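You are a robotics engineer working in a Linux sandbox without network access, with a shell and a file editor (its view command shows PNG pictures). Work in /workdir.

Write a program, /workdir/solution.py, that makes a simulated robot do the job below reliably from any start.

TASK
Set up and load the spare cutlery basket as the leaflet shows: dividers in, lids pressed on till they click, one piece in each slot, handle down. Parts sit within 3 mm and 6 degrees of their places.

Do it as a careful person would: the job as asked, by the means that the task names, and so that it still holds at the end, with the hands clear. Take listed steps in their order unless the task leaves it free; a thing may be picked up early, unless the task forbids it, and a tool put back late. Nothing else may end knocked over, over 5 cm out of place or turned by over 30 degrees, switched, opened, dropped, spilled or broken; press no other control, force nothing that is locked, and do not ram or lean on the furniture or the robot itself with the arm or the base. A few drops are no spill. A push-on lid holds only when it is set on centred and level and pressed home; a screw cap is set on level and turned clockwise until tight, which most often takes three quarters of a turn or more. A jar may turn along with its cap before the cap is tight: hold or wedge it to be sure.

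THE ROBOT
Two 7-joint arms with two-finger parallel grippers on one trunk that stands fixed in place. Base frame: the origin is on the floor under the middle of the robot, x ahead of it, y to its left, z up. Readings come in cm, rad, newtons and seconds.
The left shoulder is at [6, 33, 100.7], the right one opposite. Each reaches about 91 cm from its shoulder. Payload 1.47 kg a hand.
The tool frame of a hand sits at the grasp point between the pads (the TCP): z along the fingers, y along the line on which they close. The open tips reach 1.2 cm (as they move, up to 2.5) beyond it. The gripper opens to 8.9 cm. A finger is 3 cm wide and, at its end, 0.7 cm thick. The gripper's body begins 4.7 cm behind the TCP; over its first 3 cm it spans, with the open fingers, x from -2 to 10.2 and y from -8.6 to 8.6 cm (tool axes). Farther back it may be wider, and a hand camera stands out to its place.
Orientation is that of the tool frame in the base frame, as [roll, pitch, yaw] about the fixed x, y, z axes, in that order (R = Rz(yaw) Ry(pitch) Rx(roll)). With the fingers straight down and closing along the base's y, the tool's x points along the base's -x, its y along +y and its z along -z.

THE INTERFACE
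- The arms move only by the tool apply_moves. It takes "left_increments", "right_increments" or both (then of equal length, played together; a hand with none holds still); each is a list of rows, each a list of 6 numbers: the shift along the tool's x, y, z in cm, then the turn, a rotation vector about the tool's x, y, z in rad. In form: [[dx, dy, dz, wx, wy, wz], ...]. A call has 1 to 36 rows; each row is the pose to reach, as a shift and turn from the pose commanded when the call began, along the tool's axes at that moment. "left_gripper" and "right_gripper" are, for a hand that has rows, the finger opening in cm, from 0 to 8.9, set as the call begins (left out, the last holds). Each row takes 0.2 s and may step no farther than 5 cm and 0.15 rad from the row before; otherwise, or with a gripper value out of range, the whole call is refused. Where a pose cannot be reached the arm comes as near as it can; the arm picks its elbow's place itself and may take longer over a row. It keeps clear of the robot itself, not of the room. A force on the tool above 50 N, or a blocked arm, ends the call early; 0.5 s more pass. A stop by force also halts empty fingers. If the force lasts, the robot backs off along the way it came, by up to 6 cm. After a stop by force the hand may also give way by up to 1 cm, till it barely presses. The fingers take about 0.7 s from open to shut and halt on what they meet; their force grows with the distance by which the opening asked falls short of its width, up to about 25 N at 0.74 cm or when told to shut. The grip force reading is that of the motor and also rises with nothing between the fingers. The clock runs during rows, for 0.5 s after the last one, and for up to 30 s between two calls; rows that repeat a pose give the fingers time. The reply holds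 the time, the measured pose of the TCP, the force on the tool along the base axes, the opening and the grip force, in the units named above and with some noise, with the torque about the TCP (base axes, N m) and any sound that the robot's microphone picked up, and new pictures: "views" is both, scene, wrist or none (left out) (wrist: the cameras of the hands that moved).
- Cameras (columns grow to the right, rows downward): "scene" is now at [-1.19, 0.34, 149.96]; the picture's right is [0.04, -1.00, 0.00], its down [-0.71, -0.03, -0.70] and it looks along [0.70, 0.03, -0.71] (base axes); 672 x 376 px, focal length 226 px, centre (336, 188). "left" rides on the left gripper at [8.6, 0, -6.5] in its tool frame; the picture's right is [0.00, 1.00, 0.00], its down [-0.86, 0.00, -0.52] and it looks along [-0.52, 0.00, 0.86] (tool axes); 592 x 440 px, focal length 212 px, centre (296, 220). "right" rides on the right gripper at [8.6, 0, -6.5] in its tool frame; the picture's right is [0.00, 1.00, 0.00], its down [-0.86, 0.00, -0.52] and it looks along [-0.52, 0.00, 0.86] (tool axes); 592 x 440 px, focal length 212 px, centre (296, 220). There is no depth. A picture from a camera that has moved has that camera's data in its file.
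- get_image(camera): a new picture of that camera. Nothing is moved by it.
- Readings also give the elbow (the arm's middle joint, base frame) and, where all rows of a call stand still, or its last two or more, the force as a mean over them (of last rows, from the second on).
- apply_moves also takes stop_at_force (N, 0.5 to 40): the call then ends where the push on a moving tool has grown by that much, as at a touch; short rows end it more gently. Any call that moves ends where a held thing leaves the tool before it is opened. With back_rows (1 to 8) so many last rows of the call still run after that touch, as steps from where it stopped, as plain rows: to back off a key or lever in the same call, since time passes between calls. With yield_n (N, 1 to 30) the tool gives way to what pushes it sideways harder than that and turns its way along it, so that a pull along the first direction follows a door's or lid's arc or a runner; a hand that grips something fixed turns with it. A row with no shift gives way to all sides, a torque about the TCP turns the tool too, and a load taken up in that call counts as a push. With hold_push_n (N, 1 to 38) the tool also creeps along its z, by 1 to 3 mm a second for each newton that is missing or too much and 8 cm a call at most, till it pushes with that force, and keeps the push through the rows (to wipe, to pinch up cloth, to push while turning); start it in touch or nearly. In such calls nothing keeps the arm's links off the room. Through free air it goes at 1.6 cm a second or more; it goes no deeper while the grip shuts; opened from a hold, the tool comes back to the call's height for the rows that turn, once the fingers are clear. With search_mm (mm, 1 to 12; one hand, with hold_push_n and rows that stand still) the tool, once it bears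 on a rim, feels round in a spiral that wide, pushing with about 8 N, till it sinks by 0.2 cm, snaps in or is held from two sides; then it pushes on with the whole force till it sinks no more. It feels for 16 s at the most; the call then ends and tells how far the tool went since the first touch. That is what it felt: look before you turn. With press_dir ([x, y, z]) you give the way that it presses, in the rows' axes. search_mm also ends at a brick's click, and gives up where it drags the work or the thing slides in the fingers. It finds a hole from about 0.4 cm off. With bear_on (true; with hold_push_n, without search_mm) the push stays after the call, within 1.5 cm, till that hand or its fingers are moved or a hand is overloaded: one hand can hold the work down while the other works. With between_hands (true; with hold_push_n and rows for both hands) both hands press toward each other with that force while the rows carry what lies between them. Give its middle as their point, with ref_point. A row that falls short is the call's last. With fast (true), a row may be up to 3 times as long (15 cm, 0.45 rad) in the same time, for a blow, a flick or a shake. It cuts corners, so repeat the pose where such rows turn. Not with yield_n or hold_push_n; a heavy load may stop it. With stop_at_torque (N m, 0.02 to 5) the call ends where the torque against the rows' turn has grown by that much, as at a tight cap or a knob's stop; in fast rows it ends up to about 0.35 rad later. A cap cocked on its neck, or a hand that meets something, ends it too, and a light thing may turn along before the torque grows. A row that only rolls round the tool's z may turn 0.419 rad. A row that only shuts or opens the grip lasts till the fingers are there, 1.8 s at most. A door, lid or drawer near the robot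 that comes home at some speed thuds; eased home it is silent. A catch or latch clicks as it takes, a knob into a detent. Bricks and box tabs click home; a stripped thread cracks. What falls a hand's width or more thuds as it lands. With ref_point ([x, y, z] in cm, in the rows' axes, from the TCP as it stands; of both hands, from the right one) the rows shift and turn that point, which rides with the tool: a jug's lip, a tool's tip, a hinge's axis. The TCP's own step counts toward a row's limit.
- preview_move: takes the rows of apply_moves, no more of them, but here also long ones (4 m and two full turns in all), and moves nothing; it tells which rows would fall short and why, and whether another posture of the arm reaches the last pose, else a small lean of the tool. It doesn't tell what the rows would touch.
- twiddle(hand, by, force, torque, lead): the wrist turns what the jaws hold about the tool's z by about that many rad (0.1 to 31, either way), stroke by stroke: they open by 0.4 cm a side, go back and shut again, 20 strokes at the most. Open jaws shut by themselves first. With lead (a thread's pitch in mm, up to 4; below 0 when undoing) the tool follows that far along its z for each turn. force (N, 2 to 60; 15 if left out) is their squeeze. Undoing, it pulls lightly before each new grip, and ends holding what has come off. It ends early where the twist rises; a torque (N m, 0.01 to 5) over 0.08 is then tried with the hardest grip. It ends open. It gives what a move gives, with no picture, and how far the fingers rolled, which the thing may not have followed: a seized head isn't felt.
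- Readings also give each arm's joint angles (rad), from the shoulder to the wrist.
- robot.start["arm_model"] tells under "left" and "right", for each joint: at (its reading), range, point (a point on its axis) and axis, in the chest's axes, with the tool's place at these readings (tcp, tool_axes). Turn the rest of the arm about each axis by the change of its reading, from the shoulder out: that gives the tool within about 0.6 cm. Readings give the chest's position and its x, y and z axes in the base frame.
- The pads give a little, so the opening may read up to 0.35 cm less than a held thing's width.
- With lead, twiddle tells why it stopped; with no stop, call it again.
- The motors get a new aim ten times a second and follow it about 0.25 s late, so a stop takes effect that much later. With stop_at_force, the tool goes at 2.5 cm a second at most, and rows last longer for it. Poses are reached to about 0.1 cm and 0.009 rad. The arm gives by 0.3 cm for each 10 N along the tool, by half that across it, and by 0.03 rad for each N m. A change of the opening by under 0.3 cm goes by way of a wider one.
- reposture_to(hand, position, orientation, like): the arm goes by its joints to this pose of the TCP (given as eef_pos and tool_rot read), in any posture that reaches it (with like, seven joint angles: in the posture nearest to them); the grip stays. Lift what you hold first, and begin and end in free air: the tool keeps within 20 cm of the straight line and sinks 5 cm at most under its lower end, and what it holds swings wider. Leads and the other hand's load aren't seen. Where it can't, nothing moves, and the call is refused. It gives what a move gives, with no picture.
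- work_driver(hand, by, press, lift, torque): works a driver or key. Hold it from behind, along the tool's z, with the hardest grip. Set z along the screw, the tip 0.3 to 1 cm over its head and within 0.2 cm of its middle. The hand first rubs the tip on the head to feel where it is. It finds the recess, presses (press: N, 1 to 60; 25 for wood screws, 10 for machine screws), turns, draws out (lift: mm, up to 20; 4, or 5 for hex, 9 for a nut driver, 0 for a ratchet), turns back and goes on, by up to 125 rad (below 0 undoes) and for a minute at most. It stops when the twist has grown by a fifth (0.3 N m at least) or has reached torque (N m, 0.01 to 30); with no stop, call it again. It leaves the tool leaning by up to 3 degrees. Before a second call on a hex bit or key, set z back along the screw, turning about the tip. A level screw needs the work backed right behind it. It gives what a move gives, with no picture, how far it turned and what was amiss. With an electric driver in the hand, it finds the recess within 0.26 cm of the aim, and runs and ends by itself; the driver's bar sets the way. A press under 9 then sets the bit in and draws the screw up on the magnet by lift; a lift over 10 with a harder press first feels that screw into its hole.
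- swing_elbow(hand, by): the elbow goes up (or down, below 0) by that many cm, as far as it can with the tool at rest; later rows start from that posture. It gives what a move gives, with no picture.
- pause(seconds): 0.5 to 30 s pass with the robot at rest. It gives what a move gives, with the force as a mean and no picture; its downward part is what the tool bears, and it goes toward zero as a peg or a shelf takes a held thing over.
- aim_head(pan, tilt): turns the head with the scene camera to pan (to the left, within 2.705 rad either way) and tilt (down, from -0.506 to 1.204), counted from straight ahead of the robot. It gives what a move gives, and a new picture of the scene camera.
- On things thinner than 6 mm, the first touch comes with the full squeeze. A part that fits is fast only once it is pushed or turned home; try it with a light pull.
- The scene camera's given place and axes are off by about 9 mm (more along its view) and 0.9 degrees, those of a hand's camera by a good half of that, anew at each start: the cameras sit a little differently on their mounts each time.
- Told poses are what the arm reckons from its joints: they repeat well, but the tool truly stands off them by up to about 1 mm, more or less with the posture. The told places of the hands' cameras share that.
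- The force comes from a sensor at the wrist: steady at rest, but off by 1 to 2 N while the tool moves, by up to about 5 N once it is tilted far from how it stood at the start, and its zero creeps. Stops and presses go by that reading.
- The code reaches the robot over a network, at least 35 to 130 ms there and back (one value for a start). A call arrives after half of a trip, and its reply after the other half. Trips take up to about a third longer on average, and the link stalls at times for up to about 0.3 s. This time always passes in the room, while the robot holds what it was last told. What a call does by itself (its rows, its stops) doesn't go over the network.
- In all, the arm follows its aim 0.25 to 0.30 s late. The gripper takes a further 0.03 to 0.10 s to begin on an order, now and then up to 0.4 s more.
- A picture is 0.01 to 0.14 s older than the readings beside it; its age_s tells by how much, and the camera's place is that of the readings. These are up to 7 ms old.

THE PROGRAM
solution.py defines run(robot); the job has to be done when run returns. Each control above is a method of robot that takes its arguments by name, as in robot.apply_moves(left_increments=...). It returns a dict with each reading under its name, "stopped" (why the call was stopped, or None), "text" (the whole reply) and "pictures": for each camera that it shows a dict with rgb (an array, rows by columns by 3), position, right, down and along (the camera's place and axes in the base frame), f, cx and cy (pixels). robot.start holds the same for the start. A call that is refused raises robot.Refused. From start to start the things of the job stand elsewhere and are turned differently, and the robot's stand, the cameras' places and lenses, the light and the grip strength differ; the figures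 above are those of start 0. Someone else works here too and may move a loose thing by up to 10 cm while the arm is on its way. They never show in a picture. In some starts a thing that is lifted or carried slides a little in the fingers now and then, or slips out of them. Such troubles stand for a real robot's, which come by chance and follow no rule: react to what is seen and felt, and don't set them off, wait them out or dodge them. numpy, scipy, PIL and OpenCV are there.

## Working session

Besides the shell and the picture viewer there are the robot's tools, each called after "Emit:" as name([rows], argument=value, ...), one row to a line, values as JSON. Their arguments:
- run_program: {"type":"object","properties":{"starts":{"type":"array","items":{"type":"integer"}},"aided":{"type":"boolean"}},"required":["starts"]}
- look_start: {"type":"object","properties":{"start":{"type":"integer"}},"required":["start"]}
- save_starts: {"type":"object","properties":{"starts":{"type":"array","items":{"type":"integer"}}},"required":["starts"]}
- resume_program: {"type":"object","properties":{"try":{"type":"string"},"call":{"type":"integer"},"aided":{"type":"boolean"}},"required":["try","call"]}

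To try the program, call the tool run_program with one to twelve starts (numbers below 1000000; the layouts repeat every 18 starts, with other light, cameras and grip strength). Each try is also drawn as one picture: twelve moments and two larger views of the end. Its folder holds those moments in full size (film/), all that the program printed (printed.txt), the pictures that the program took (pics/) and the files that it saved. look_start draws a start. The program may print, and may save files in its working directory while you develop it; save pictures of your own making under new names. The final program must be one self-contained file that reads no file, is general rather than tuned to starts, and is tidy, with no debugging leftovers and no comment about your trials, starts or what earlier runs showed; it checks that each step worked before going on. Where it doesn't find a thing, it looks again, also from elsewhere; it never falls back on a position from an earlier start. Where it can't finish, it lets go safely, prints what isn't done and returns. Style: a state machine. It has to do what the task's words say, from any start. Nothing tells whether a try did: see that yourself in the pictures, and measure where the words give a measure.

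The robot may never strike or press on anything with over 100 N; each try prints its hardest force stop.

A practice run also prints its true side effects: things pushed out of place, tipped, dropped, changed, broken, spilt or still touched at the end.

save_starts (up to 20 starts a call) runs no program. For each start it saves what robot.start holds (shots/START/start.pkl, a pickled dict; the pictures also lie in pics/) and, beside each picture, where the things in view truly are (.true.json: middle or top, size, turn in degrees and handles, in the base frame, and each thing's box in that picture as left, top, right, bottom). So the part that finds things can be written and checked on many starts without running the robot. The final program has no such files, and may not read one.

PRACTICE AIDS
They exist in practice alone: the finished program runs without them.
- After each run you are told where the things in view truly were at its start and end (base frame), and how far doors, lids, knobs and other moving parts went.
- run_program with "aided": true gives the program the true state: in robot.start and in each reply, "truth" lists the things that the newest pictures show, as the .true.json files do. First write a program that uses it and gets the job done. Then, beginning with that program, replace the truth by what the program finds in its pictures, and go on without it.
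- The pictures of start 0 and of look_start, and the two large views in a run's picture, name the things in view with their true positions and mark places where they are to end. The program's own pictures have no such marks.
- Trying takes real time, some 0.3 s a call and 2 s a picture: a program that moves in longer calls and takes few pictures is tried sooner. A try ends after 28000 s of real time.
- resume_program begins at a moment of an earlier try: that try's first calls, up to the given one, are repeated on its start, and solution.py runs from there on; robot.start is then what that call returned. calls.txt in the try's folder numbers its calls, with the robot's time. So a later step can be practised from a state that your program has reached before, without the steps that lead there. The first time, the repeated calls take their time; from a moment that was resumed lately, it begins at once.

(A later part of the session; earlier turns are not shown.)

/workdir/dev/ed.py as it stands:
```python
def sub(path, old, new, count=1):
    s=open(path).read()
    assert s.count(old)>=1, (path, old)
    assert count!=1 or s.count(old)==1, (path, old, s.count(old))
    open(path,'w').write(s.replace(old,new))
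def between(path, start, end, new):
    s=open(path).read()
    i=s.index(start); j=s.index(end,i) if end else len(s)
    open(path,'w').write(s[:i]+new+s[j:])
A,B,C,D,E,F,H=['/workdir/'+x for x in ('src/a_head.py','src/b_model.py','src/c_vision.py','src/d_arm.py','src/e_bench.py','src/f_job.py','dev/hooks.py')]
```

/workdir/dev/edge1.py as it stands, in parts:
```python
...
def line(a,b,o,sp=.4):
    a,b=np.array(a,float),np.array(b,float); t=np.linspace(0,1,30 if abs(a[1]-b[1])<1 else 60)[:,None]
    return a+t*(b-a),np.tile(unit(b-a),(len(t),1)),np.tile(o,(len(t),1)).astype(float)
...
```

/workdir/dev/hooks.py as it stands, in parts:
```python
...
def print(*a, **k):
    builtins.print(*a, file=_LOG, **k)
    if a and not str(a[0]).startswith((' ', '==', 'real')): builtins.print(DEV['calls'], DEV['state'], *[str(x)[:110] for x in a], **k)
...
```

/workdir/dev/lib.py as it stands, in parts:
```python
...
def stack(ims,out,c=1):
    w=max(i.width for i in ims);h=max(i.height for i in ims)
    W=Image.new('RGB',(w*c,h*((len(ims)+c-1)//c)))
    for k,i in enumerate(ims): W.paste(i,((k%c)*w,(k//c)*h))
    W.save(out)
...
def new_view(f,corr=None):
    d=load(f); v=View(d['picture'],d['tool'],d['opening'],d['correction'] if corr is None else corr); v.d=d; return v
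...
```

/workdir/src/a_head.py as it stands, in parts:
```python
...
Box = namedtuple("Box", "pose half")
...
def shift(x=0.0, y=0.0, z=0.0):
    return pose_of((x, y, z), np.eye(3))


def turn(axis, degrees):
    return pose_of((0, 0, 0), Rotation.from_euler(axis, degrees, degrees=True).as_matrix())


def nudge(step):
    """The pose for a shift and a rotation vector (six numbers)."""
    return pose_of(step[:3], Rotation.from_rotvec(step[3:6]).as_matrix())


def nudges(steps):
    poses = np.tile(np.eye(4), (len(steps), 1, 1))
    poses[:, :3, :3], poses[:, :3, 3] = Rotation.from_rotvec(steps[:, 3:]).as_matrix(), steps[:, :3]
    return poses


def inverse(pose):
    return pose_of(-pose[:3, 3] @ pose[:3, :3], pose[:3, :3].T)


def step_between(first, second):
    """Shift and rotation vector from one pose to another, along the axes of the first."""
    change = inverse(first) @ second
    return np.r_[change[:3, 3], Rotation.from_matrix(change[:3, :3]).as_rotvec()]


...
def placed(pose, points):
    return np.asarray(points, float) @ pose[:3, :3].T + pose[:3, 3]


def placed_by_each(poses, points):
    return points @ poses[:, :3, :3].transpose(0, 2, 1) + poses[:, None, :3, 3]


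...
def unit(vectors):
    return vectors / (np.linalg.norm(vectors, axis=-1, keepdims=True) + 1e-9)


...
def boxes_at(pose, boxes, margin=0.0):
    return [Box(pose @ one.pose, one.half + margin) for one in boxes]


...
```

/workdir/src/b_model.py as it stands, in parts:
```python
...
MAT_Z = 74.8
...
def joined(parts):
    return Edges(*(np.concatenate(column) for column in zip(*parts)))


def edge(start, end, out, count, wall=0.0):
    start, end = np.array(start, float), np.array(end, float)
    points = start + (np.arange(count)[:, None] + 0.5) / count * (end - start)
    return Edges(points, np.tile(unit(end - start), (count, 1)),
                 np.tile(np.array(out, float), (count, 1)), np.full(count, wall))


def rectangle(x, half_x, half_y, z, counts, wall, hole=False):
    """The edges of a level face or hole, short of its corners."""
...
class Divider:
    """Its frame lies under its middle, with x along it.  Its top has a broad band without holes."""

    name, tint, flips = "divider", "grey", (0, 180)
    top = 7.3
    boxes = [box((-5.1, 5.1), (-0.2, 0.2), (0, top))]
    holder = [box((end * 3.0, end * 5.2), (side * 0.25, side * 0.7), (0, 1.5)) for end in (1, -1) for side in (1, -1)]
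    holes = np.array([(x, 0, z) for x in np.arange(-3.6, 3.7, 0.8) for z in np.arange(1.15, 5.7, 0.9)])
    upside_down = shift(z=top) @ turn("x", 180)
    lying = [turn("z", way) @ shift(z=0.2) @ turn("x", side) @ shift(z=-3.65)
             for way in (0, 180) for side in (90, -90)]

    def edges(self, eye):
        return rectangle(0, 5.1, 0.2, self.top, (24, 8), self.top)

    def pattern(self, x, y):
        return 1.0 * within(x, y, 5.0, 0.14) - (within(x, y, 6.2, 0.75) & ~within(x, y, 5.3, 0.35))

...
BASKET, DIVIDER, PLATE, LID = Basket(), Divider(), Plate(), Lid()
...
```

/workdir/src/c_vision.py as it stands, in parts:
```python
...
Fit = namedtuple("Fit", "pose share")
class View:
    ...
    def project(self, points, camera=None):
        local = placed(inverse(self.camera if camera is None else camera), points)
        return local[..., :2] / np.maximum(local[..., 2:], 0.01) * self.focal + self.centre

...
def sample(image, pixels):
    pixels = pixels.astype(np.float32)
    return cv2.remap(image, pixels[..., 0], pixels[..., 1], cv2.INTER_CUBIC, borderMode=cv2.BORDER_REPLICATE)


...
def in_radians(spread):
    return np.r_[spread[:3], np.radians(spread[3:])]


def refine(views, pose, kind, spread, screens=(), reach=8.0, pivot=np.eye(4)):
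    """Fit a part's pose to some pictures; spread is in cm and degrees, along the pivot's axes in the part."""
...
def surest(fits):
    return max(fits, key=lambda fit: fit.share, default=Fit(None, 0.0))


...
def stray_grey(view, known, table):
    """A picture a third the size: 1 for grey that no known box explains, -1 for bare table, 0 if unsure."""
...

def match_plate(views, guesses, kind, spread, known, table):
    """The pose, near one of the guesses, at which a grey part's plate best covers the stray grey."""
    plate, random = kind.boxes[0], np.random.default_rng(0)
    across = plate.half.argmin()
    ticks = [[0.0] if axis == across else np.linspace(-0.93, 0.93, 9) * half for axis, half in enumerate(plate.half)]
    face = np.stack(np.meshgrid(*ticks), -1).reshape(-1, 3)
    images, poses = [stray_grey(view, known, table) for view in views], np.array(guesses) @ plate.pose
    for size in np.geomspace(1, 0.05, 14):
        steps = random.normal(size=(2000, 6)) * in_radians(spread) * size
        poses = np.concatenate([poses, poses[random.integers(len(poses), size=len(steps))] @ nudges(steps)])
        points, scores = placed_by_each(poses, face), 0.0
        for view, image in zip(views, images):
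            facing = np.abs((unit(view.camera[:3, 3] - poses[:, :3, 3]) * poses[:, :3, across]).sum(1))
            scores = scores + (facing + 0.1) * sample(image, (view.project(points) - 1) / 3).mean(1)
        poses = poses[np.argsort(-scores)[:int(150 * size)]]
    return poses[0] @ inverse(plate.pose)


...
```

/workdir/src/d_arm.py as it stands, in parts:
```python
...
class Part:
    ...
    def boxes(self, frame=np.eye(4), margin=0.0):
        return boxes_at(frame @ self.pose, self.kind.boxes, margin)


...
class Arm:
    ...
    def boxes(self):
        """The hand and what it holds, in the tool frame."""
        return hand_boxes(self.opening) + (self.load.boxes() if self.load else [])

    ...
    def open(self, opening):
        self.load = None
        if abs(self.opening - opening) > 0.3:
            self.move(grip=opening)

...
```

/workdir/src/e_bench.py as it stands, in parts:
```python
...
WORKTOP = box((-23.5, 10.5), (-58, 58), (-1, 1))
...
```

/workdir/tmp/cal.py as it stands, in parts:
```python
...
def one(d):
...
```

```bash
cd /workdir; export OMP_NUM_THREADS=1; cp -r src tmp/src_018; python3 - <<'E'
import sys; sys.path.insert(0,'dev')
from ed import *
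between(C,'def match_plate(',None,'''def anneal(score, guesses, spread, first_tries):
    """The pose near some guesses that scores best, by random tries in ever narrower circles."""
    random, poses = np.random.default_rng(0), np.array(guesses)
    for size in np.geomspace(1, 0.04, 14):
        steps = random.normal(size=(first_tries if size == 1 else 1500, 6)) * in_radians(spread) * size
        poses = np.concatenate([poses, poses[random.integers(len(poses), size=len(steps))] @ nudges(steps)])
        poses = poses[np.argsort(-score(poses))[:int(150 * size)]]
    return poses[0]


def mesh_likeness(view, poses):
    """For each pose of a divider, how plainly its holes and its outline show: 0 if not at all, 1 at most."""
    def colours(frames, points):
        return sample(view.sharp, view.project(placed_by_each(frames, points)))

    def differing(spot, others):
        usual = np.mean(others, axis=0)
        contrast = np.linalg.norm(spot - usual, axis=2)
        roughness = 1.5 * np.linalg.norm(others - usual, axis=3).mean(0)
        return np.maximum((contrast - roughness) / (contrast + roughness + 8), 0).mean(1)

    faces, normals, rim = poses.copy(), poses[:, :3, 1], DIVIDER.rim
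    faces[:, :3, 3] += 0.2 * np.sign(((view.camera[:3, 3] - poses[:, :3, 3]) * normals).sum(1))[:, None] * normals
    bars = [colours(faces, DIVIDER.holes + (x, 0, z)) for x, z in ((-0.4, 0), (0.4, 0), (0, -0.45), (0, 0.45))]
    border = [colours(faces, rim.points - depth * rim.out) for depth in (0.15, 0.45)]
    return (0.7 * differing(colours(poses, DIVIDER.holes), bars)
            + 0.3 * differing(colours(poses, rim.points + 0.25 * rim.out), border))


def match_mesh(views, pose, pivot, spread):
    """Fit a divider, either way up, to pictures of its face; spread is along the axes of a pivot on the table."""
    def likeness(poses):
        return np.mean([mesh_likeness(view, poses) for view in views], axis=0)

    def score(pivots):
        corners = placed_by_each(pivots @ offset, DIVIDER.holes[[0, 5, -6, -1]])
        return likeness(pivots @ offset) - 0.02 * np.linalg.norm(corners - corners_before, axis=2).mean(1)

    offset, corners_before = inverse(pivot) @ pose, placed(pose, DIVIDER.holes[[0, 5, -6, -1]])
    pose = anneal(score, [pivot], spread, 12000) @ offset
    return surest(Fit(one, likeness(one[None])[0]) for one in (pose, pose @ DIVIDER.upside_down))


def find_fallen(views, kind, spot, known, table):
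    """The pose of a divider or lid that lies or leans anyhow near a spot, or None."""
    def covering(poses):
        """How much stray grey the part's plate covers."""
        points, scores = placed_by_each(poses, face), 0.0
        for view, image in zip(views, images):
            facing = np.abs((unit(view.camera[:3, 3] - poses[:, :3, 3]) * poses[:, :3, across]).sum(1))
            scores = scores + (facing + 0.1) * sample(image, (view.project(points) - 1) / 3).mean(1)
        return scores

    plate, most = kind.boxes[0], 90 if kind is DIVIDER else 45
    across, images = plate.half.argmin(), [stray_grey(view, known, table) for view in views]
    ticks = [[0.0] if axis == across else np.linspace(-0.93, 0.93, 9) * half for axis, half in enumerate(plate.half)]
    face = np.stack(np.meshgrid(*ticks), -1).reshape(-1, 3)
    tilts = [turn("z", way) @ turn("x", roll) for way in range(0, 180, 15) for roll in range(-most, most, 15)]
    guesses = [shift(*spot[:2], MAT_Z + 0.5 + np.abs(tilt[2, :3]) @ plate.half) @ tilt for tilt in tilts]
    middle = anneal(covering, guesses, (2, 1.5, 1.5, 12, 8, 12), 6000)
    if kind is DIVIDER:
        pose, share = match_mesh(views, middle @ inverse(plate.pose), middle, (0.4, 0.3, 0.4, 4, 3, 4))
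    else:
        pose, share = refine(views, middle @ inverse(plate.pose), kind, (0.5, 0.5, 0.5, 5, 5, 5), known, 6.0, plate.pose)
    return pose if share > (0.2 if kind is DIVIDER else 0.6) else None


''')
sub(B,'''    upside_down = shift(z=top) @ turn("x", 180)
''','''    rim = joined([edge((-4.5, 0, top), (4.5, 0, top), (0, 0, 1), 12), edge((-4.5, 0, 0), (4.5, 0, 0), (0, 0, -1), 12),
                  edge((5.1, 0, 1), (5.1, 0, top), (1, 0, 0), 6), edge((-5.1, 0, 1), (-5.1, 0, top), (-1, 0, 0), 6)])
    upside_down = shift(z=2 * holes[:, 2].mean()) @ turn("x", 180)
''')
E
cat > tmp/t2.py <<'E'
import sys; sys.path.insert(0,'dev')
from lib import *
def dots(view,pose,label):
    im=Image.fromarray(view.rgb.astype(np.uint8)).resize((1184,880),Image.BICUBIC); dr=ImageDraw.Draw(im)
    uv=(view.project(placed(pose,np.vstack([DIVIDER.holes,DIVIDER.rim.points])))+.5)*2
    for u,v in uv: dr.rectangle([u-1,v-1,u+1,v+1],fill=(255,0,255))
    c=uv.mean(0); r=max(np.ptp(uv,axis=0).max()*.6,80); im=im.crop((c[0]-r,c[1]-r,c[0]+r,c[1]+r)).resize((380,380)); ImageDraw.Draw(im).text((3,3),label,fill=(255,255,0)); return im
def truth(v,p):
    m=placed(p,(0,0,3.65)); ts=[t for t in v.d['truth'] if 'divider' in t['name']]
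    if not ts: return ''
    t=min(ts,key=lambda t:np.linalg.norm(t['centre']-m)); return f"err {np.round(t['centre']-m,2)} tilt {t['tilt']} vs {np.degrees(np.arccos(p[2,2])):.1f}"
if __name__=='__main__':
  ims=[]
  for s in (50,54,55,56,57):
    fs=sorted(glob.glob(f'runs/018_start{s}/v*hand_over*')); vs=[new_view(f) for f in fs[:2]]; g=vs[0]
    pose=g.tool@g.d['load'][2]; t=time.time()
    fit=match_mesh(vs,pose,g.tool@shift(z=1.5),(0.5,0.05,0.6,6,12,1))
    d=step_between(pose,fit.pose); print(s,'share %.2f'%fit.share,[round(mesh_likeness(v,fit.pose[None])[0],2) for v in vs],'flipped %.2f'%mesh_likeness(g,(fit.pose@DIVIDER.upside_down)[None])[0],d[:3],np.degrees(d[3:]),truth(g,fit.pose),'%.1fs'%(time.time()-t))
    ims+=[dots(v,fit.pose,str(s)) for v in vs]
  stack(ims,'tmp/a.png',4)
E
python3 tmp/t2.py
```

```text
50 share 0.49 [np.float32(0.54), np.float32(0.45)] flipped 0.48 [-0.209  0.324 -0.154] [ 0.612 -0.56  -0.283] err [-0.18 -0.13 -0.07] tilt 56 vs 55.7 3.3s
54 share 0.46 [np.float32(0.47), np.float32(0.45)] flipped 0.43 [0.253 0.206 0.018] [-0.392  0.606 -1.248] err [ 0.05 -0.19 -0.07] tilt 55 vs 54.5 3.3s
55 share 0.55 [np.float32(0.56), np.float32(0.55)] flipped 0.49 [-0.191 -0.    -0.12 ] [ 0.479 -1.029 -1.483] err [ 0.36 -0.18  0.15] tilt 56 vs 55.6 3.3s
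56 share 0.68 [np.float32(0.61), np.float32(0.76)] flipped 0.50 [-0.963 -0.401  0.011] [-2.461 -0.341  2.128] err [ 0.73 -0.27  0.2 ] tilt 57 vs 52.4 3.4s
57 share 0.53 [np.float32(0.62), np.float32(0.45)] flipped 0.52 [-0.062 -0.15   0.008] [ 0.261  0.02  -0.155] err [-0.11  0.1   0.01] tilt 38 vs 34.8 3.3s
```

View /workdir/tmp/a.png

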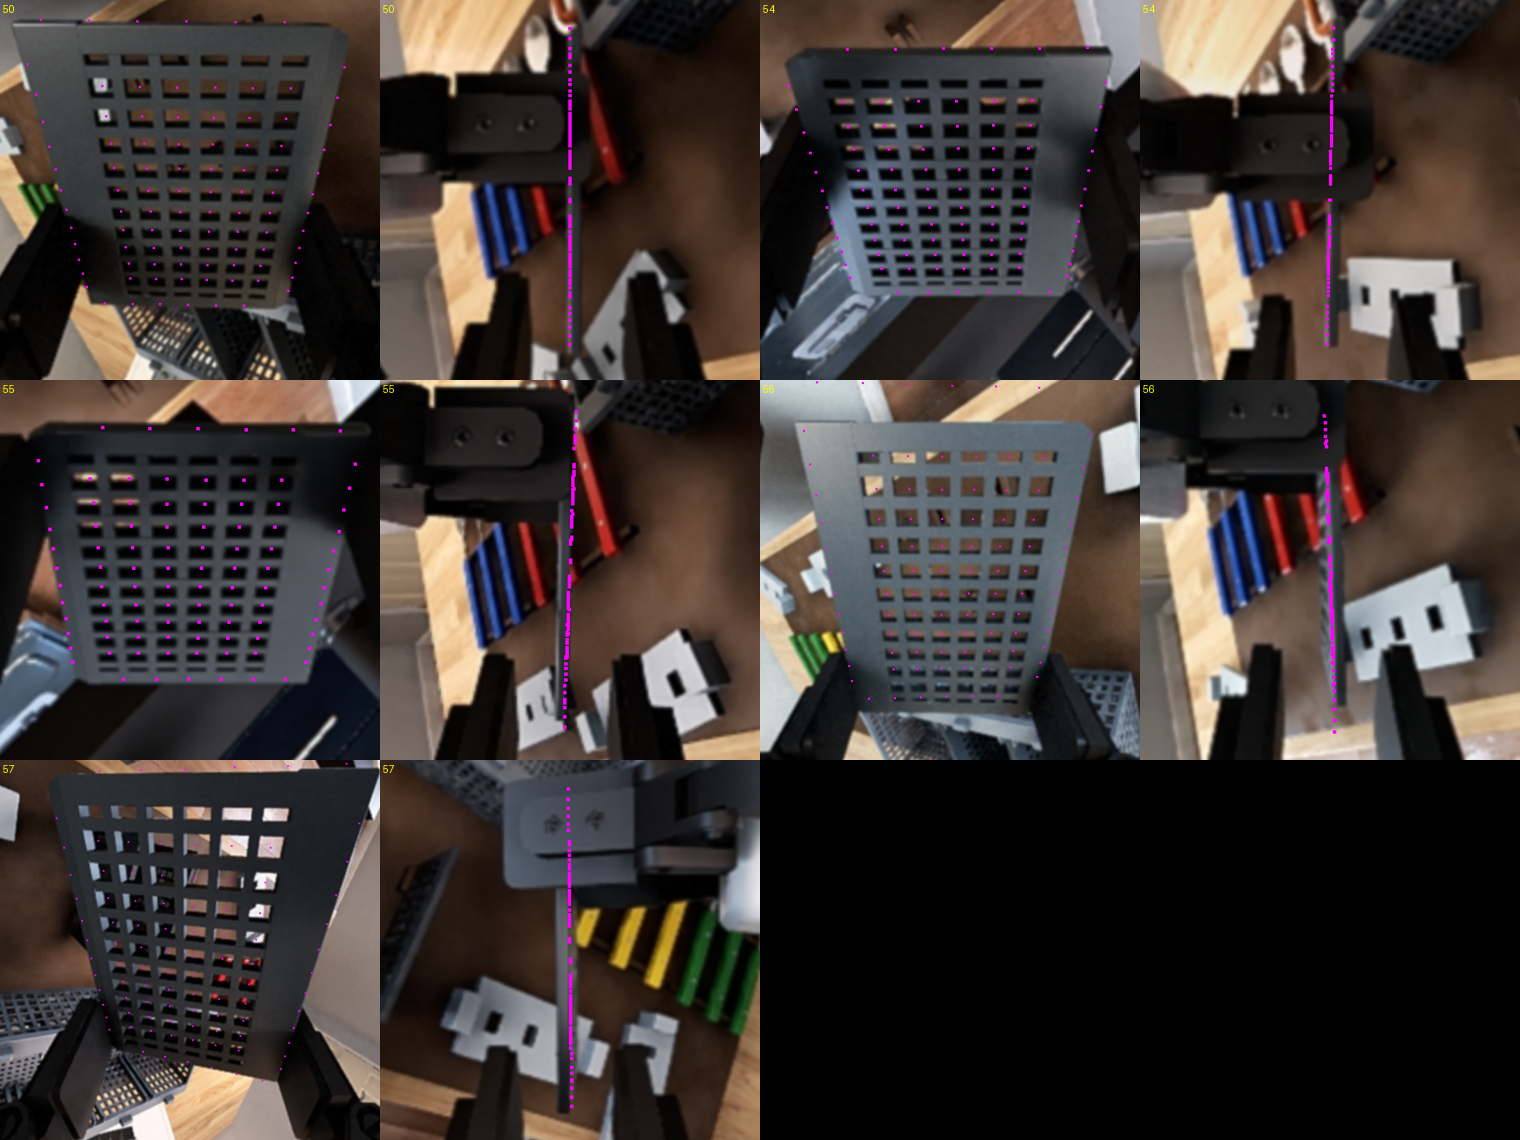

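```bash
cd /workdir; export OMP_NUM_THREADS=1; grep -n "def anneal\|def match_mesh\|def find_fallen" src/c_vision.py; cat > tmp/t3.py <<'E'
import sys; sys.path.insert(0,'dev')
from lib import *
ims=[]
for s in (50,54):
    fs=sorted(glob.glob(f'runs/018_start{s}/v*hand_over*')); g=new_view(fs[0])
    pose=g.tool@g.d['load'][2]
    pose=match_mesh([g],pose,g.tool@shift(z=1.5),(0.3,0.05,0.3,2,3,1)).pose
    pose=refine([g],pose,PLATE,(0.2,0.2,0.2,2,2,2),(),3.0,DIVIDER.boxes[0].pose).pose
    near=0.2*np.sign(placed(inverse(pose),g.camera[:3,3])[1])
    xs,zs=np.arange(-6,6,1/70),np.arange(8,-0.7,-1/70); X,Z=np.meshgrid(xs,zs)
    im=sample(g.rgb,g.project(placed(pose,np.stack([X,X*0+near,Z],-1))))
    im=Image.fromarray(np.clip(255*(np.maximum(im,0)/160)**0.7,0,255).astype(np.uint8)); dr=ImageDraw.Draw(im)
    for x in range(-6,7): dr.line([( (x+6)*70,0),((x+6)*70,12)],fill=(255,255,0)); dr.text(((x+6)*70+2,12),str(x),fill=(255,255,0))
    for z in range(0,8): dr.line([(0,(8-z)*70),(14,(8-z)*70)],fill=(255,255,0)); dr.text((16,(8-z)*70-5),str(z),fill=(255,255,0))
    for x,_,z in np.vstack([DIVIDER.holes,DIVIDER.rim.points]): dr.rectangle([(x+6)*70-1,(8-z)*70-1,(x+6)*70+1,(8-z)*70+1],fill=(255,0,255))
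    ims.append(im)
stack(ims,'tmp/a.png',2)
E
python3 tmp/t3.py
```

```text
374:def anneal(score, guesses, spread, first_tries):
403:def match_mesh(views, pose, pivot, spread):
417:def find_fallen(views, kind, spot, known, table):
```

View /workdir/tmp/a.png

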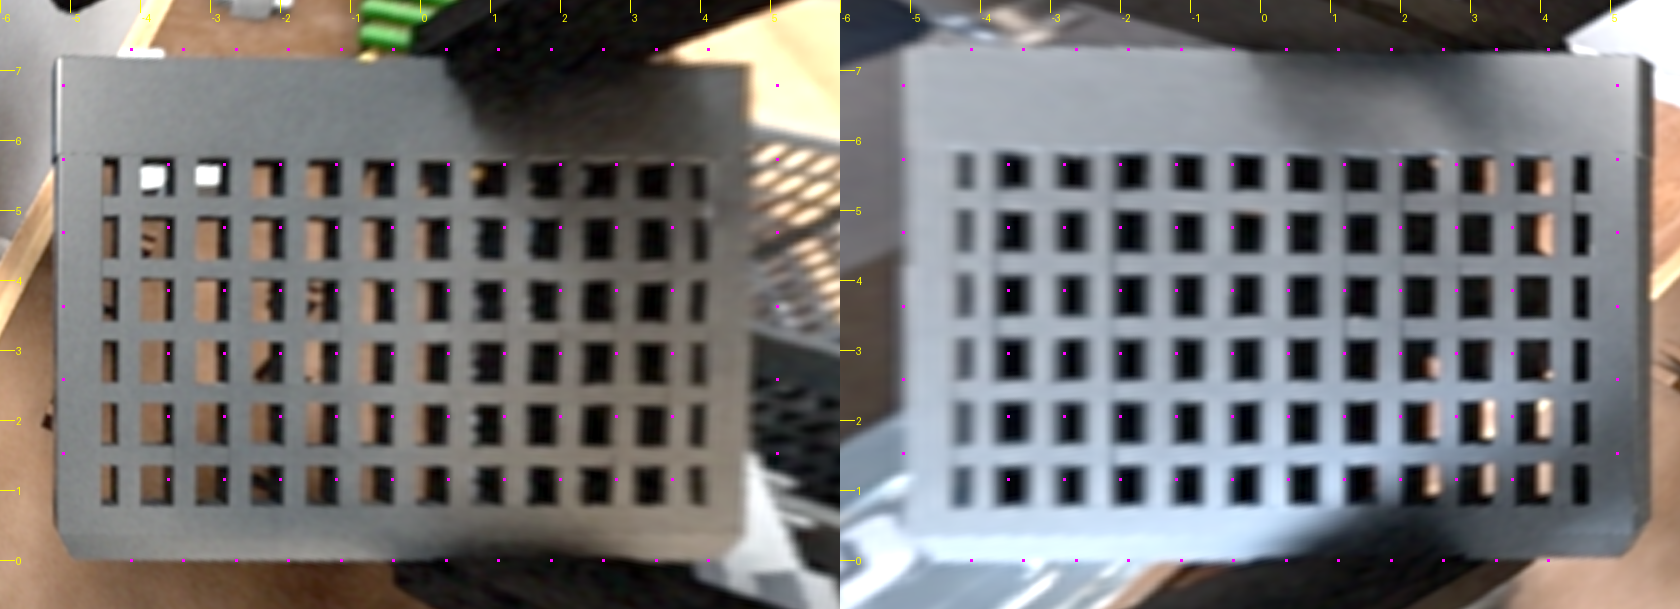

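```bash
cd /workdir; export OMP_NUM_THREADS=1; python3 - <<'E'
import sys; sys.path.insert(0,'dev')
from ed import *
between(C,'def mesh_likeness(','def find_fallen(','''def mesh_likeness(view, poses):
    """For each pose of a divider, how plainly its holes and its outline show: 0 if not at all, 1 at most."""
    def colours(points):
        return sample(view.sharp, view.project(placed_by_each(faces, points)))

    def differing(spot, others):
        usual = np.mean(others, axis=0)
        contrast = np.linalg.norm(spot - usual, axis=2)
        roughness = 1.5 * np.linalg.norm(others - usual, axis=3).mean(0)
        return np.maximum((contrast - roughness) / (contrast + roughness + 15), 0).mean(1)

    faces, normals, holes, rim = poses.copy(), poses[:, :3, 1], DIVIDER.holes, DIVIDER.rim
    facing = (unit(view.camera[:3, 3] - placed_by_each(poses, holes).mean(1)) * normals).sum(1)
    faces[:, :3, 3] += 0.2 * np.sign(facing)[:, None] * normals
    bars = [colours(holes + (x, 0, z)) for x, z in ((-0.38, 0), (0.38, 0), (0, -0.44), (0, 0.44))]
    border = [colours(rim.points - depth * rim.out) for depth in (0.12, 0.4)]
    likeness = 0.6 * differing(colours(holes), bars) + 0.4 * differing(colours(rim.points + 0.25 * rim.out), border)
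    return likeness * np.clip(4 * np.abs(facing) - 1, 0, 1)


def match_mesh(views, pose, pivot, spread):
    """Fit a divider, either way up, to pictures of its face; spread is along the axes of the pivot."""
    def likeness(poses):
        return np.array([mesh_likeness(view, poses) for view in views])

    def score(pivots):
        moved = np.linalg.norm(placed_by_each(pivots @ offset, corners) - placed(pose, corners), axis=2)
        return likeness(pivots @ offset).mean(0) - 0.02 * moved.mean(1)

    offset, corners = inverse(pivot) @ pose, DIVIDER.holes[[0, 5, -6, -1]]
    best = anneal(score, [pivot], spread, 10000) @ offset
    both = np.array([best, best @ DIVIDER.upside_down])
    return Fit(both[likeness(both).mean(0).argmax()], likeness(both).max())


''')
sub(B,'''    holes = np.array([(x, 0, z) for x in np.arange(-3.6, 3.7, 0.8) for z in np.arange(1.15, 5.7, 0.9)])''',
'''    holes = np.array([(x, 0, z) for x in np.arange(-4.4, 4.5, 0.8).clip(-4.3, 4.3) for z in np.arange(1.1, 5.7, 0.9)])''')
sub(B,'''edge((-4.5, 0, top), (4.5, 0, top), (0, 0, 1), 12), edge((-4.5, 0, 0), (4.5, 0, 0), (0, 0, -1), 12),''','''edge((-4.5, 0, top), (4.5, 0, top), (0, 0, 1), 9), edge((-4.5, 0, 0), (4.5, 0, 0), (0, 0, -1), 9),''')
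sub(B,'''(1, 0, 0), 6), edge((-5.1, 0, 1), (-5.1, 0, top), (-1, 0, 0), 6)''','''(1, 0, 0), 9), edge((-5.1, 0, 1), (-5.1, 0, top), (-1, 0, 0), 9)''')
E
cat > tmp/t4.py <<'E'
import sys; sys.path.insert(0,'dev'); sys.path.insert(0,'tmp')
from lib import *
from t2 import dots,truth
rng=np.random.default_rng(1); ims=[]
for s in (50,54,55,56,57):
    fs=sorted(glob.glob(f'runs/018_start{s}/v*hand_over*')); g=new_view(fs[0]); piv=g.tool@shift(z=1.5)
    for k in range(3):
        pose=piv@nudge(rng.normal(size=6)*in_radians((0.3,0.03,0.4,4,10,0.5))*(k>0))@inverse(piv)@g.tool@g.d['load'][2]; t=time.time()
        fit=match_mesh([g],pose,piv,(0.4,0.05,0.5,5,12,1))
        d=step_between(g.tool@g.d['load'][2],fit.pose); print(s,'share %.2f'%fit.share,'flipped %.2f'%mesh_likeness(g,(fit.pose@DIVIDER.upside_down)[None])[0],np.round(d[:3],2),np.round(np.degrees(d[3:]),1),truth(g,fit.pose),'%.1fs'%(time.time()-t))
    ims+=[dots(g,fit.pose,str(s))]
stack(ims,'tmp/a.png',3)
E
python3 tmp/t4.py
cat > tmp/t5.py <<'E'
import sys; sys.path.insert(0,'dev'); sys.path.insert(0,'tmp')
from lib import *
from t2 import dots,truth
import lib,re
_m=match_mesh
def mm(*a):
    f=_m(*a); mm.f=f; mm.v=a[0]; return f
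lib.match_mesh=mm; find_fallen.__globals__['match_mesh']=mm
for d in sorted(glob.glob('runs/018_start*')):
    L=open(d+'/log.txt').read().split('\n'); n=0; names=[]; spots=[]
    for l in L:
        if l.startswith('     spots'): spots=[np.array(x.split(),float) for x in re.findall(r'\[([^]]*)\]',l)]; names=[]
        elif l.startswith('  look') and 'survey' in l: names.append(l.split()[1])
        elif l.startswith('     plate') and names and spots:
            vs=[new_view(d+'/'+x) for x in names]; spot=spots.pop(0); names=[]; n+=1
            if n>int(sys.argv[1]): break
            known=[Box(*b) for b in vs[0].d['known']]; t=time.time()
            p=find_fallen(vs,DIVIDER,spot,known,boxes_at(vs[0].d['home'],[WORKTOP])[0])
            fl=[np.mean([mesh_likeness(v,q[None])[0] for v in vs]) for q in (mm.f.pose,mm.f.pose@DIVIDER.upside_down)]
            print(d[-2:],n,np.round(spot[:2]),len(vs),'share %.2f'%mm.f.share,np.round(fl,2),truth(vs[0],mm.f.pose),'%.1fs'%(time.time()-t))
E
python3 tmp/t5.py 3
```

```text
160 [237.07 237.76 237.66 237.36] [212 164 112 112 115 116 116 116 120] [ 1  7 16 23 26 26 26 26 26]
172 [237.24 238.11 237.78 237.43] [214 173 107 101 105 108 112 117 119] [ 1  5 14 21 24 25 25 26 26]
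184 [237.42 238.02 237.86 237.59] [203 180 117 108 112 114 116 117 120] [ 2  6 15 23 26 26 26 26 26]
196 [237.35 238.08 238.14 237.59] [197 170 120 115 120 122 120 121 122] [ 4  7 14 21 24 25 26 26 25]
208 [237.59 238.26 238.18 237.74] [205 197 129 110 113 115 119 119 118] [ 3  6 13 21 25 26 26 25 25]
220 [237.75 238.4  238.27 237.84] [223 223 139 107 112 114 113 114 116] [ 2  5 12 20 25 26 26 26 26]
232 [237.69 238.62 238.59 237.89] [208 209 124 103 107 106 103 102 102] [ 4  5 10 16 22 23 23 24 24]
244 [237.79 238.72 238.56 237.98] [182 188 123  89  92  98  99 100  99] [ 5  5 10 17 21 22 22 23 22]
256 [238.28 239.38 238.93 238.39] [200 204 159  84  71  75  74  74  73] [ 5  4  7 12 17 20 20 20 20]
268 [238.61 239.75 239.5  238.64] [203 207 178  86  42  47  50  50  50] [ 5  4  4  8 13 16 17 17 17]
280 [238.81 239.62 239.99 238.79] [176 181 173  80  27  34  36  38  38] [ 5  5  6  8 10 13 13 14 14]
292 [238.85 240.61 240.26 238.99] [159 163 164  90  35  34  38  37  36] [ 6  6  5  6  8 11 13 13 14]
304 [239.28 240.57 240.51 239.35] [166 171 173 113  42  25  30  30  30] [ 5  4  3  3  5  8 10 11 11]
316 [239.37 240.77 240.47 239.42] [159 162 167 117  42  15  20  20  21] [ 3  3  2  1  3  7  9 10 10]
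328 [239.74 240.65 240.58 239.71] [151 152 156 140  58  11  17  17  17] [3 2 1 0 2 5 7 8 9]
340 [239.8  240.68 240.37 239.84] [141 141 143 134  63  11  14  17  16] [1 1 2 1 3 7 8 9 8]
352 [239.94 240.58 240.43 240.01] [127 126 129 127  65  18  15  18  18] [1 1 1 2 3 6 9 9 9]
364 [239.81 240.74 241.06 239.96] [104 102 109 112  61  17  15  17  17] [0 1 1 1 3 5 7 8 8]
376 [240.49 241.2  241.04 240.55] [66 62 65 67 54 20 13 16 17] [0 0 1 1 3 5 7 8 8]
388 [240.87 241.35 241.12 240.84] [90 92 91 90 86 35 15 19 20] [ 0  0  0  0  0  4  7 10 10]
400 [240.88 241.51 241.46 240.86] [135 138 138 141 141  60  13  19  19] [ 0 -1 -1 -1  0  3  7  9 10]
412 [240.88 241.45 241.73 240.95] [158 157 157 161 165  80  10   7   8] [ 0  0 -1  0 -1  0  2  4  5]
160 [237.07 237.76 237.66 237.36] [212 164 112 112 115 116 116 116 120] [ 1  7 16 23 26 26 26 26 26]
172 [237.24 238.11 237.78 237.43] [214 173 107 101 105 108 112 117 119] [ 1  5 14 21 24 25 25 26 26]
184 [237.42 238.02 237.86 237.59] [203 180 117 108 112 114 116 117 120] [ 2  6 15 23 26 26 26 26 26]
196 [237.35 238.08 238.14 237.59] [197 170 120 115 120 122 120 121 122] [ 4  7 14 21 24 25 26 26 25]
208 [237.59 238.26 238.18 237.74] [205 197 129 110 113 115 119 119 118] [ 3  6 13 21 25 26 26 25 25]
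220 [237.75 238.4  238.27 237.84] [223 223 139 107 112 114 113 114 116] [ 2  5 12 20 25 26 26 26 26]
232 [237.69 238.62 238.59 237.89] [208 209 124 103 107 106 103 102 102] [ 4  5 10 16 22 23 23 24 24]
244 [237.79 238.72 238.56 237.98] [182 188 123  89  92  98  99 100  99] [ 5  5 10 17 21 22 22 23 22]
256 [238.28 239.38 238.93 238.39] [200 204 159  84  71  75  74  74  73] [ 5  4  7 12 17 20 20 20 20]
268 [238.61 239.75 239.5  238.64] [203 207 178  86  42  47  50  50  50] [ 5  4  4  8 13 16 17 17 17]
280 [238.81 239.62 239.99 238.79] [176 181 173  80  27  34  36  38  38] [ 5  5  6  8 10 13 13 14 14]
292 [238.85 240.61 240.26 238.99] [159 163 164  90  35  34  38  37  36] [ 6  6  5  6  8 11 13 13 14]
304 [239.28 240.57 240.51 239.35] [166 171 173 113  42  25  30  30  30] [ 5  4  3  3  5  8 10 11 11]
316 [239.37 240.77 240.47 239.42] [159 162 167 117  42  15  20  20  21] [ 3  3  2  1  3  7  9 10 10]
328 [239.74 240.65 240.58 239.71] [151 152 156 140  58  11  17  17  17] [3 2 1 0 2 5 7 8 9]
340 [239.8  240.68 240.37 239.84] [141 141 143 134  63  11  14  17  16] [1 1 2 1 3 7 8 9 8]
352 [239.94 240.58 240.43 240.01] [127 126 129 127  65  18  15  18  18] [1 1 1 2 3 6 9 9 9]
364 [239.81 240.74 241.06 239.96] [104 102 109 112  61  17  15  17  17] [0 1 1 1 3 5 7 8 8]
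376 [240.49 241.2  241.04 240.55] [66 62 65 67 54 20 13 16 17] [0 0 1 1 3 5 7 8 8]
388 [240.87 241.35 241.12 240.84] [90 92 91 90 86 35 15 19 20] [ 0  0  0  0  0  4  7 10 10]
400 [240.88 241.51 241.46 240.86] [135 138 138 141 141  60  13  19  19] [ 0 -1 -1 -1  0  3  7  9 10]
412 [240.88 241.45 241.73 240.95] [158 157 157 161 165  80  10   7   8] [ 0  0 -1  0 -1  0  2  4  5]Traceback (most recent call last):
  File "/workdir/tmp/t4.py", line 3, in <module>
    from t2 import dots,truth
ImportError: cannot import name 'dots' from 't2' (/workdir/dev/t2.py)
Traceback (most recent call last):
  File "/workdir/tmp/t5.py", line 3, in <module>
    from t2 import dots,truth
ImportError: cannot import name 'dots' from 't2' (/workdir/dev/t2.py)
```

```bash
cd /workdir; export OMP_NUM_THREADS=1; cp tmp/t2.py dev/meshlib.py; sed -i 's/from t2 import/from meshlib import/' tmp/t4.py tmp/t5.py; python3 tmp/t4.py > tmp/o4.txt 2>&1 & python3 tmp/t5.py 3 2>&1 | tail -45; wait; cat tmp/o4.txt
```

```text
48 1 [ 50. -20.] 4 share 0.63 [0.59 0.5 ] err [ 0.23  0.06 -0.08] tilt 72 vs 72.1 8.4s
48 2 [ 50. -20.] 4 share 0.61 [0.58 0.49] err [ 0.23  0.06 -0.15] tilt 72 vs 72.0 9.3s
48 3 [ 50. -20.] 4 share 0.63 [0.59 0.5 ] err [ 0.24  0.05 -0.08] tilt 72 vs 72.6 9.3s
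49 1 [42.  8.] 4 share 0.43 [0.14 0.12] err [ 0.03 -0.02 -0.04] tilt 12 vs 12.9 8.6s
50 1 [51.  4.] 4 share 0.72 [0.61 0.52] err [-0.09 -0.12  0.03] tilt 78 vs 78.4 10.1s
51 1 [ 68. -11.] 4 share 0.65 [0.59 0.53] err [ 0.14 -0.23 -0.08] tilt 90 vs 90.2 11.0s
51 2 [ 68. -11.] 4 share 0.63 [0.61 0.54] err [ 0.1  -0.23 -0.1 ] tilt 90 vs 90.0 9.3s
51 3 [ 68. -10.] 4 share 0.61 [0.59 0.53] err [ 0.08 -0.23 -0.08] tilt 90 vs 89.9 8.4s
52 1 [48. -8.] 4 share 0.64 [0.38 0.3 ] err [ 0.03 -0.07 -0.17] tilt 36 vs 35.2 8.9s
52 2 [ 48. -11.] 4 share 0.65 [0.5  0.41] err [ 0.02 -0.03 -0.05] tilt 68 vs 68.2 8.9s
52 3 [ 48. -10.] 4 share 0.66 [0.55 0.45] err [ 0.01 -0.01 -0.05] tilt 68 vs 68.2 7.8s
54 1 [63. -6.] 4 share 0.68 [0.51 0.44] err [ 0.02  0.   -0.05] tilt 90 vs 91.2 7.1s
54 2 [62. -6.] 4 share 0.71 [0.55 0.45] err [-0.01  0.   -0.06] tilt 90 vs 90.3 6.9s
55 1 [ 57. -10.] 4 share 0.63 [0.54 0.46] err [0.03 0.01 0.07] tilt 78 vs 77.4 8.2s
55 2 [ 58. -11.] 4 share 0.63 [0.54 0.47] err [-0.01 -0.01  0.03] tilt 90 vs 90.1 8.3s
55 3 [ 57. -12.] 4 share 0.57 [0.53 0.45] err [ 0.01  0.06 -0.02] tilt 90 vs 90.1 6.5s
56 1 [48. 12.] 4 share 0.59 [0.43 0.36] err [0.27 0.08 0.02] tilt 78 vs 78.3 6.7s
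56 2 [48.  2.] 4 share 0.31 [0.13 0.1 ] err [0.32 0.29 0.1 ] tilt 0 vs 3.6 6.2s
56 3 [48. 14.] 4 share 0.61 [0.37 0.3 ] err [ 0.01  0.18 -0.03] tilt 78 vs 77.9 7.4s
57 1 [47. -5.] 4 share 0.33 [0.24 0.19] err [-0.01  0.05  0.73] tilt 73 vs 72.7 7.4s
57 2 [48. -3.] 4 share 0.65 [0.63 0.53] err [ 0.01 -0.07 -0.09] tilt 73 vs 72.8 7.8s
57 3 [50. -7.] 4 share 0.44 [0.22 0.2 ] err [ 0.    0.01 -0.09] tilt 2 vs 1.8 8.1s
58 1 [64. -1.] 4 share 0.66 [0.62 0.51] err [ 0.03 -0.05  0.08] tilt 82 vs 82.6 6.5s
58 2 [55. 14.] 4 share 0.13 [0.12 0.03] err [ 12.34 -16.9    2.61] tilt 82 vs 90.0 8.2s
58 3 [64.  1.] 4 share 0.66 [0.58 0.48] err [ 0.04 -0.09  0.11] tilt 82 vs 82.4 8.2s
50 share 0.56 flipped 0.49 [-0.07  0.16 -0.08] [2.1 0.1 0.4] err [-0.25  0.13  0.1 ] tilt 56 vs 57.3 2.1s
50 share 0.56 flipped 0.49 [-0.06  0.15 -0.11] [ 1.8 -0.2  0.4] err [-0.26  0.1   0.11] tilt 56 vs 56.9 2.0s
50 share 0.56 flipped 0.49 [-0.07  0.19 -0.12] [ 1.8 -0.4  0.1] err [-0.24  0.07  0.08] tilt 56 vs 57.0 2.1s
54 share 0.65 flipped 0.57 [0.16 0.08 0.03] [ 0.2 -0.1 -1.6] err [ 0.22 -0.15  0.05] tilt 55 vs 55.1 2.2s
54 share 0.65 flipped 0.57 [ 0.01 -0.04 -0.04] [-0.1  0.2 -2.2] err [ 0.34 -0.2   0.18] tilt 55 vs 54.8 2.0s
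54 share 0.65 flipped 0.57 [0.16 0.07 0.02] [-0.  -0.1 -1.6] err [ 0.22 -0.16  0.06] tilt 55 vs 54.9 1.9s
55 share 0.64 flipped 0.58 [ 0.05  0.11 -0.08] [ 0.7 -1.2 -0.9] err [ 0.15 -0.1   0.05] tilt 56 vs 55.8 1.7s
55 share 0.64 flipped 0.59 [ 0.09  0.16 -0.08] [ 0.7 -1.  -0.6] err [ 0.08 -0.1   0.01] tilt 56 vs 55.8 1.8s
55 share 0.64 flipped 0.59 [ 0.11  0.17 -0.06] [ 0.5 -0.9 -0.4] err [ 0.06 -0.09 -0.01] tilt 56 vs 55.7 2.0s
56 share 0.63 flipped 0.53 [-0.34  0.06  0.06] [2.2 1.1 0.7] err [ 0.06 -0.01  0.03] tilt 57 vs 57.1 2.0s
56 share 0.63 flipped 0.53 [-0.34  0.06  0.07] [2.1 1.1 0.6] err [ 0.06 -0.01  0.03] tilt 57 vs 57.0 2.1s
56 share 0.63 flipped 0.53 [-0.33  0.05  0.06] [2.1 1.1 0.7] err [ 0.05 -0.01  0.04] tilt 57 vs 57.0 2.0s
57 share 0.65 flipped 0.55 [-0.03 -0.22  0.07] [-2.2  0.1  0.2] err [-0.11 -0.01  0.01] tilt 38 vs 37.2 2.1s
57 share 0.65 flipped 0.54 [-0.04 -0.24  0.1 ] [-3.   0.4 -0. ] err [-0.1  -0.05 -0.  ] tilt 38 vs 38.1 1.9s
57 share 0.65 flipped 0.55 [-0.07 -0.25  0.13] [-2.6  0.5  0.3] err [-0.08 -0.02 -0.04] tilt 38 vs 37.6 1.9s
```

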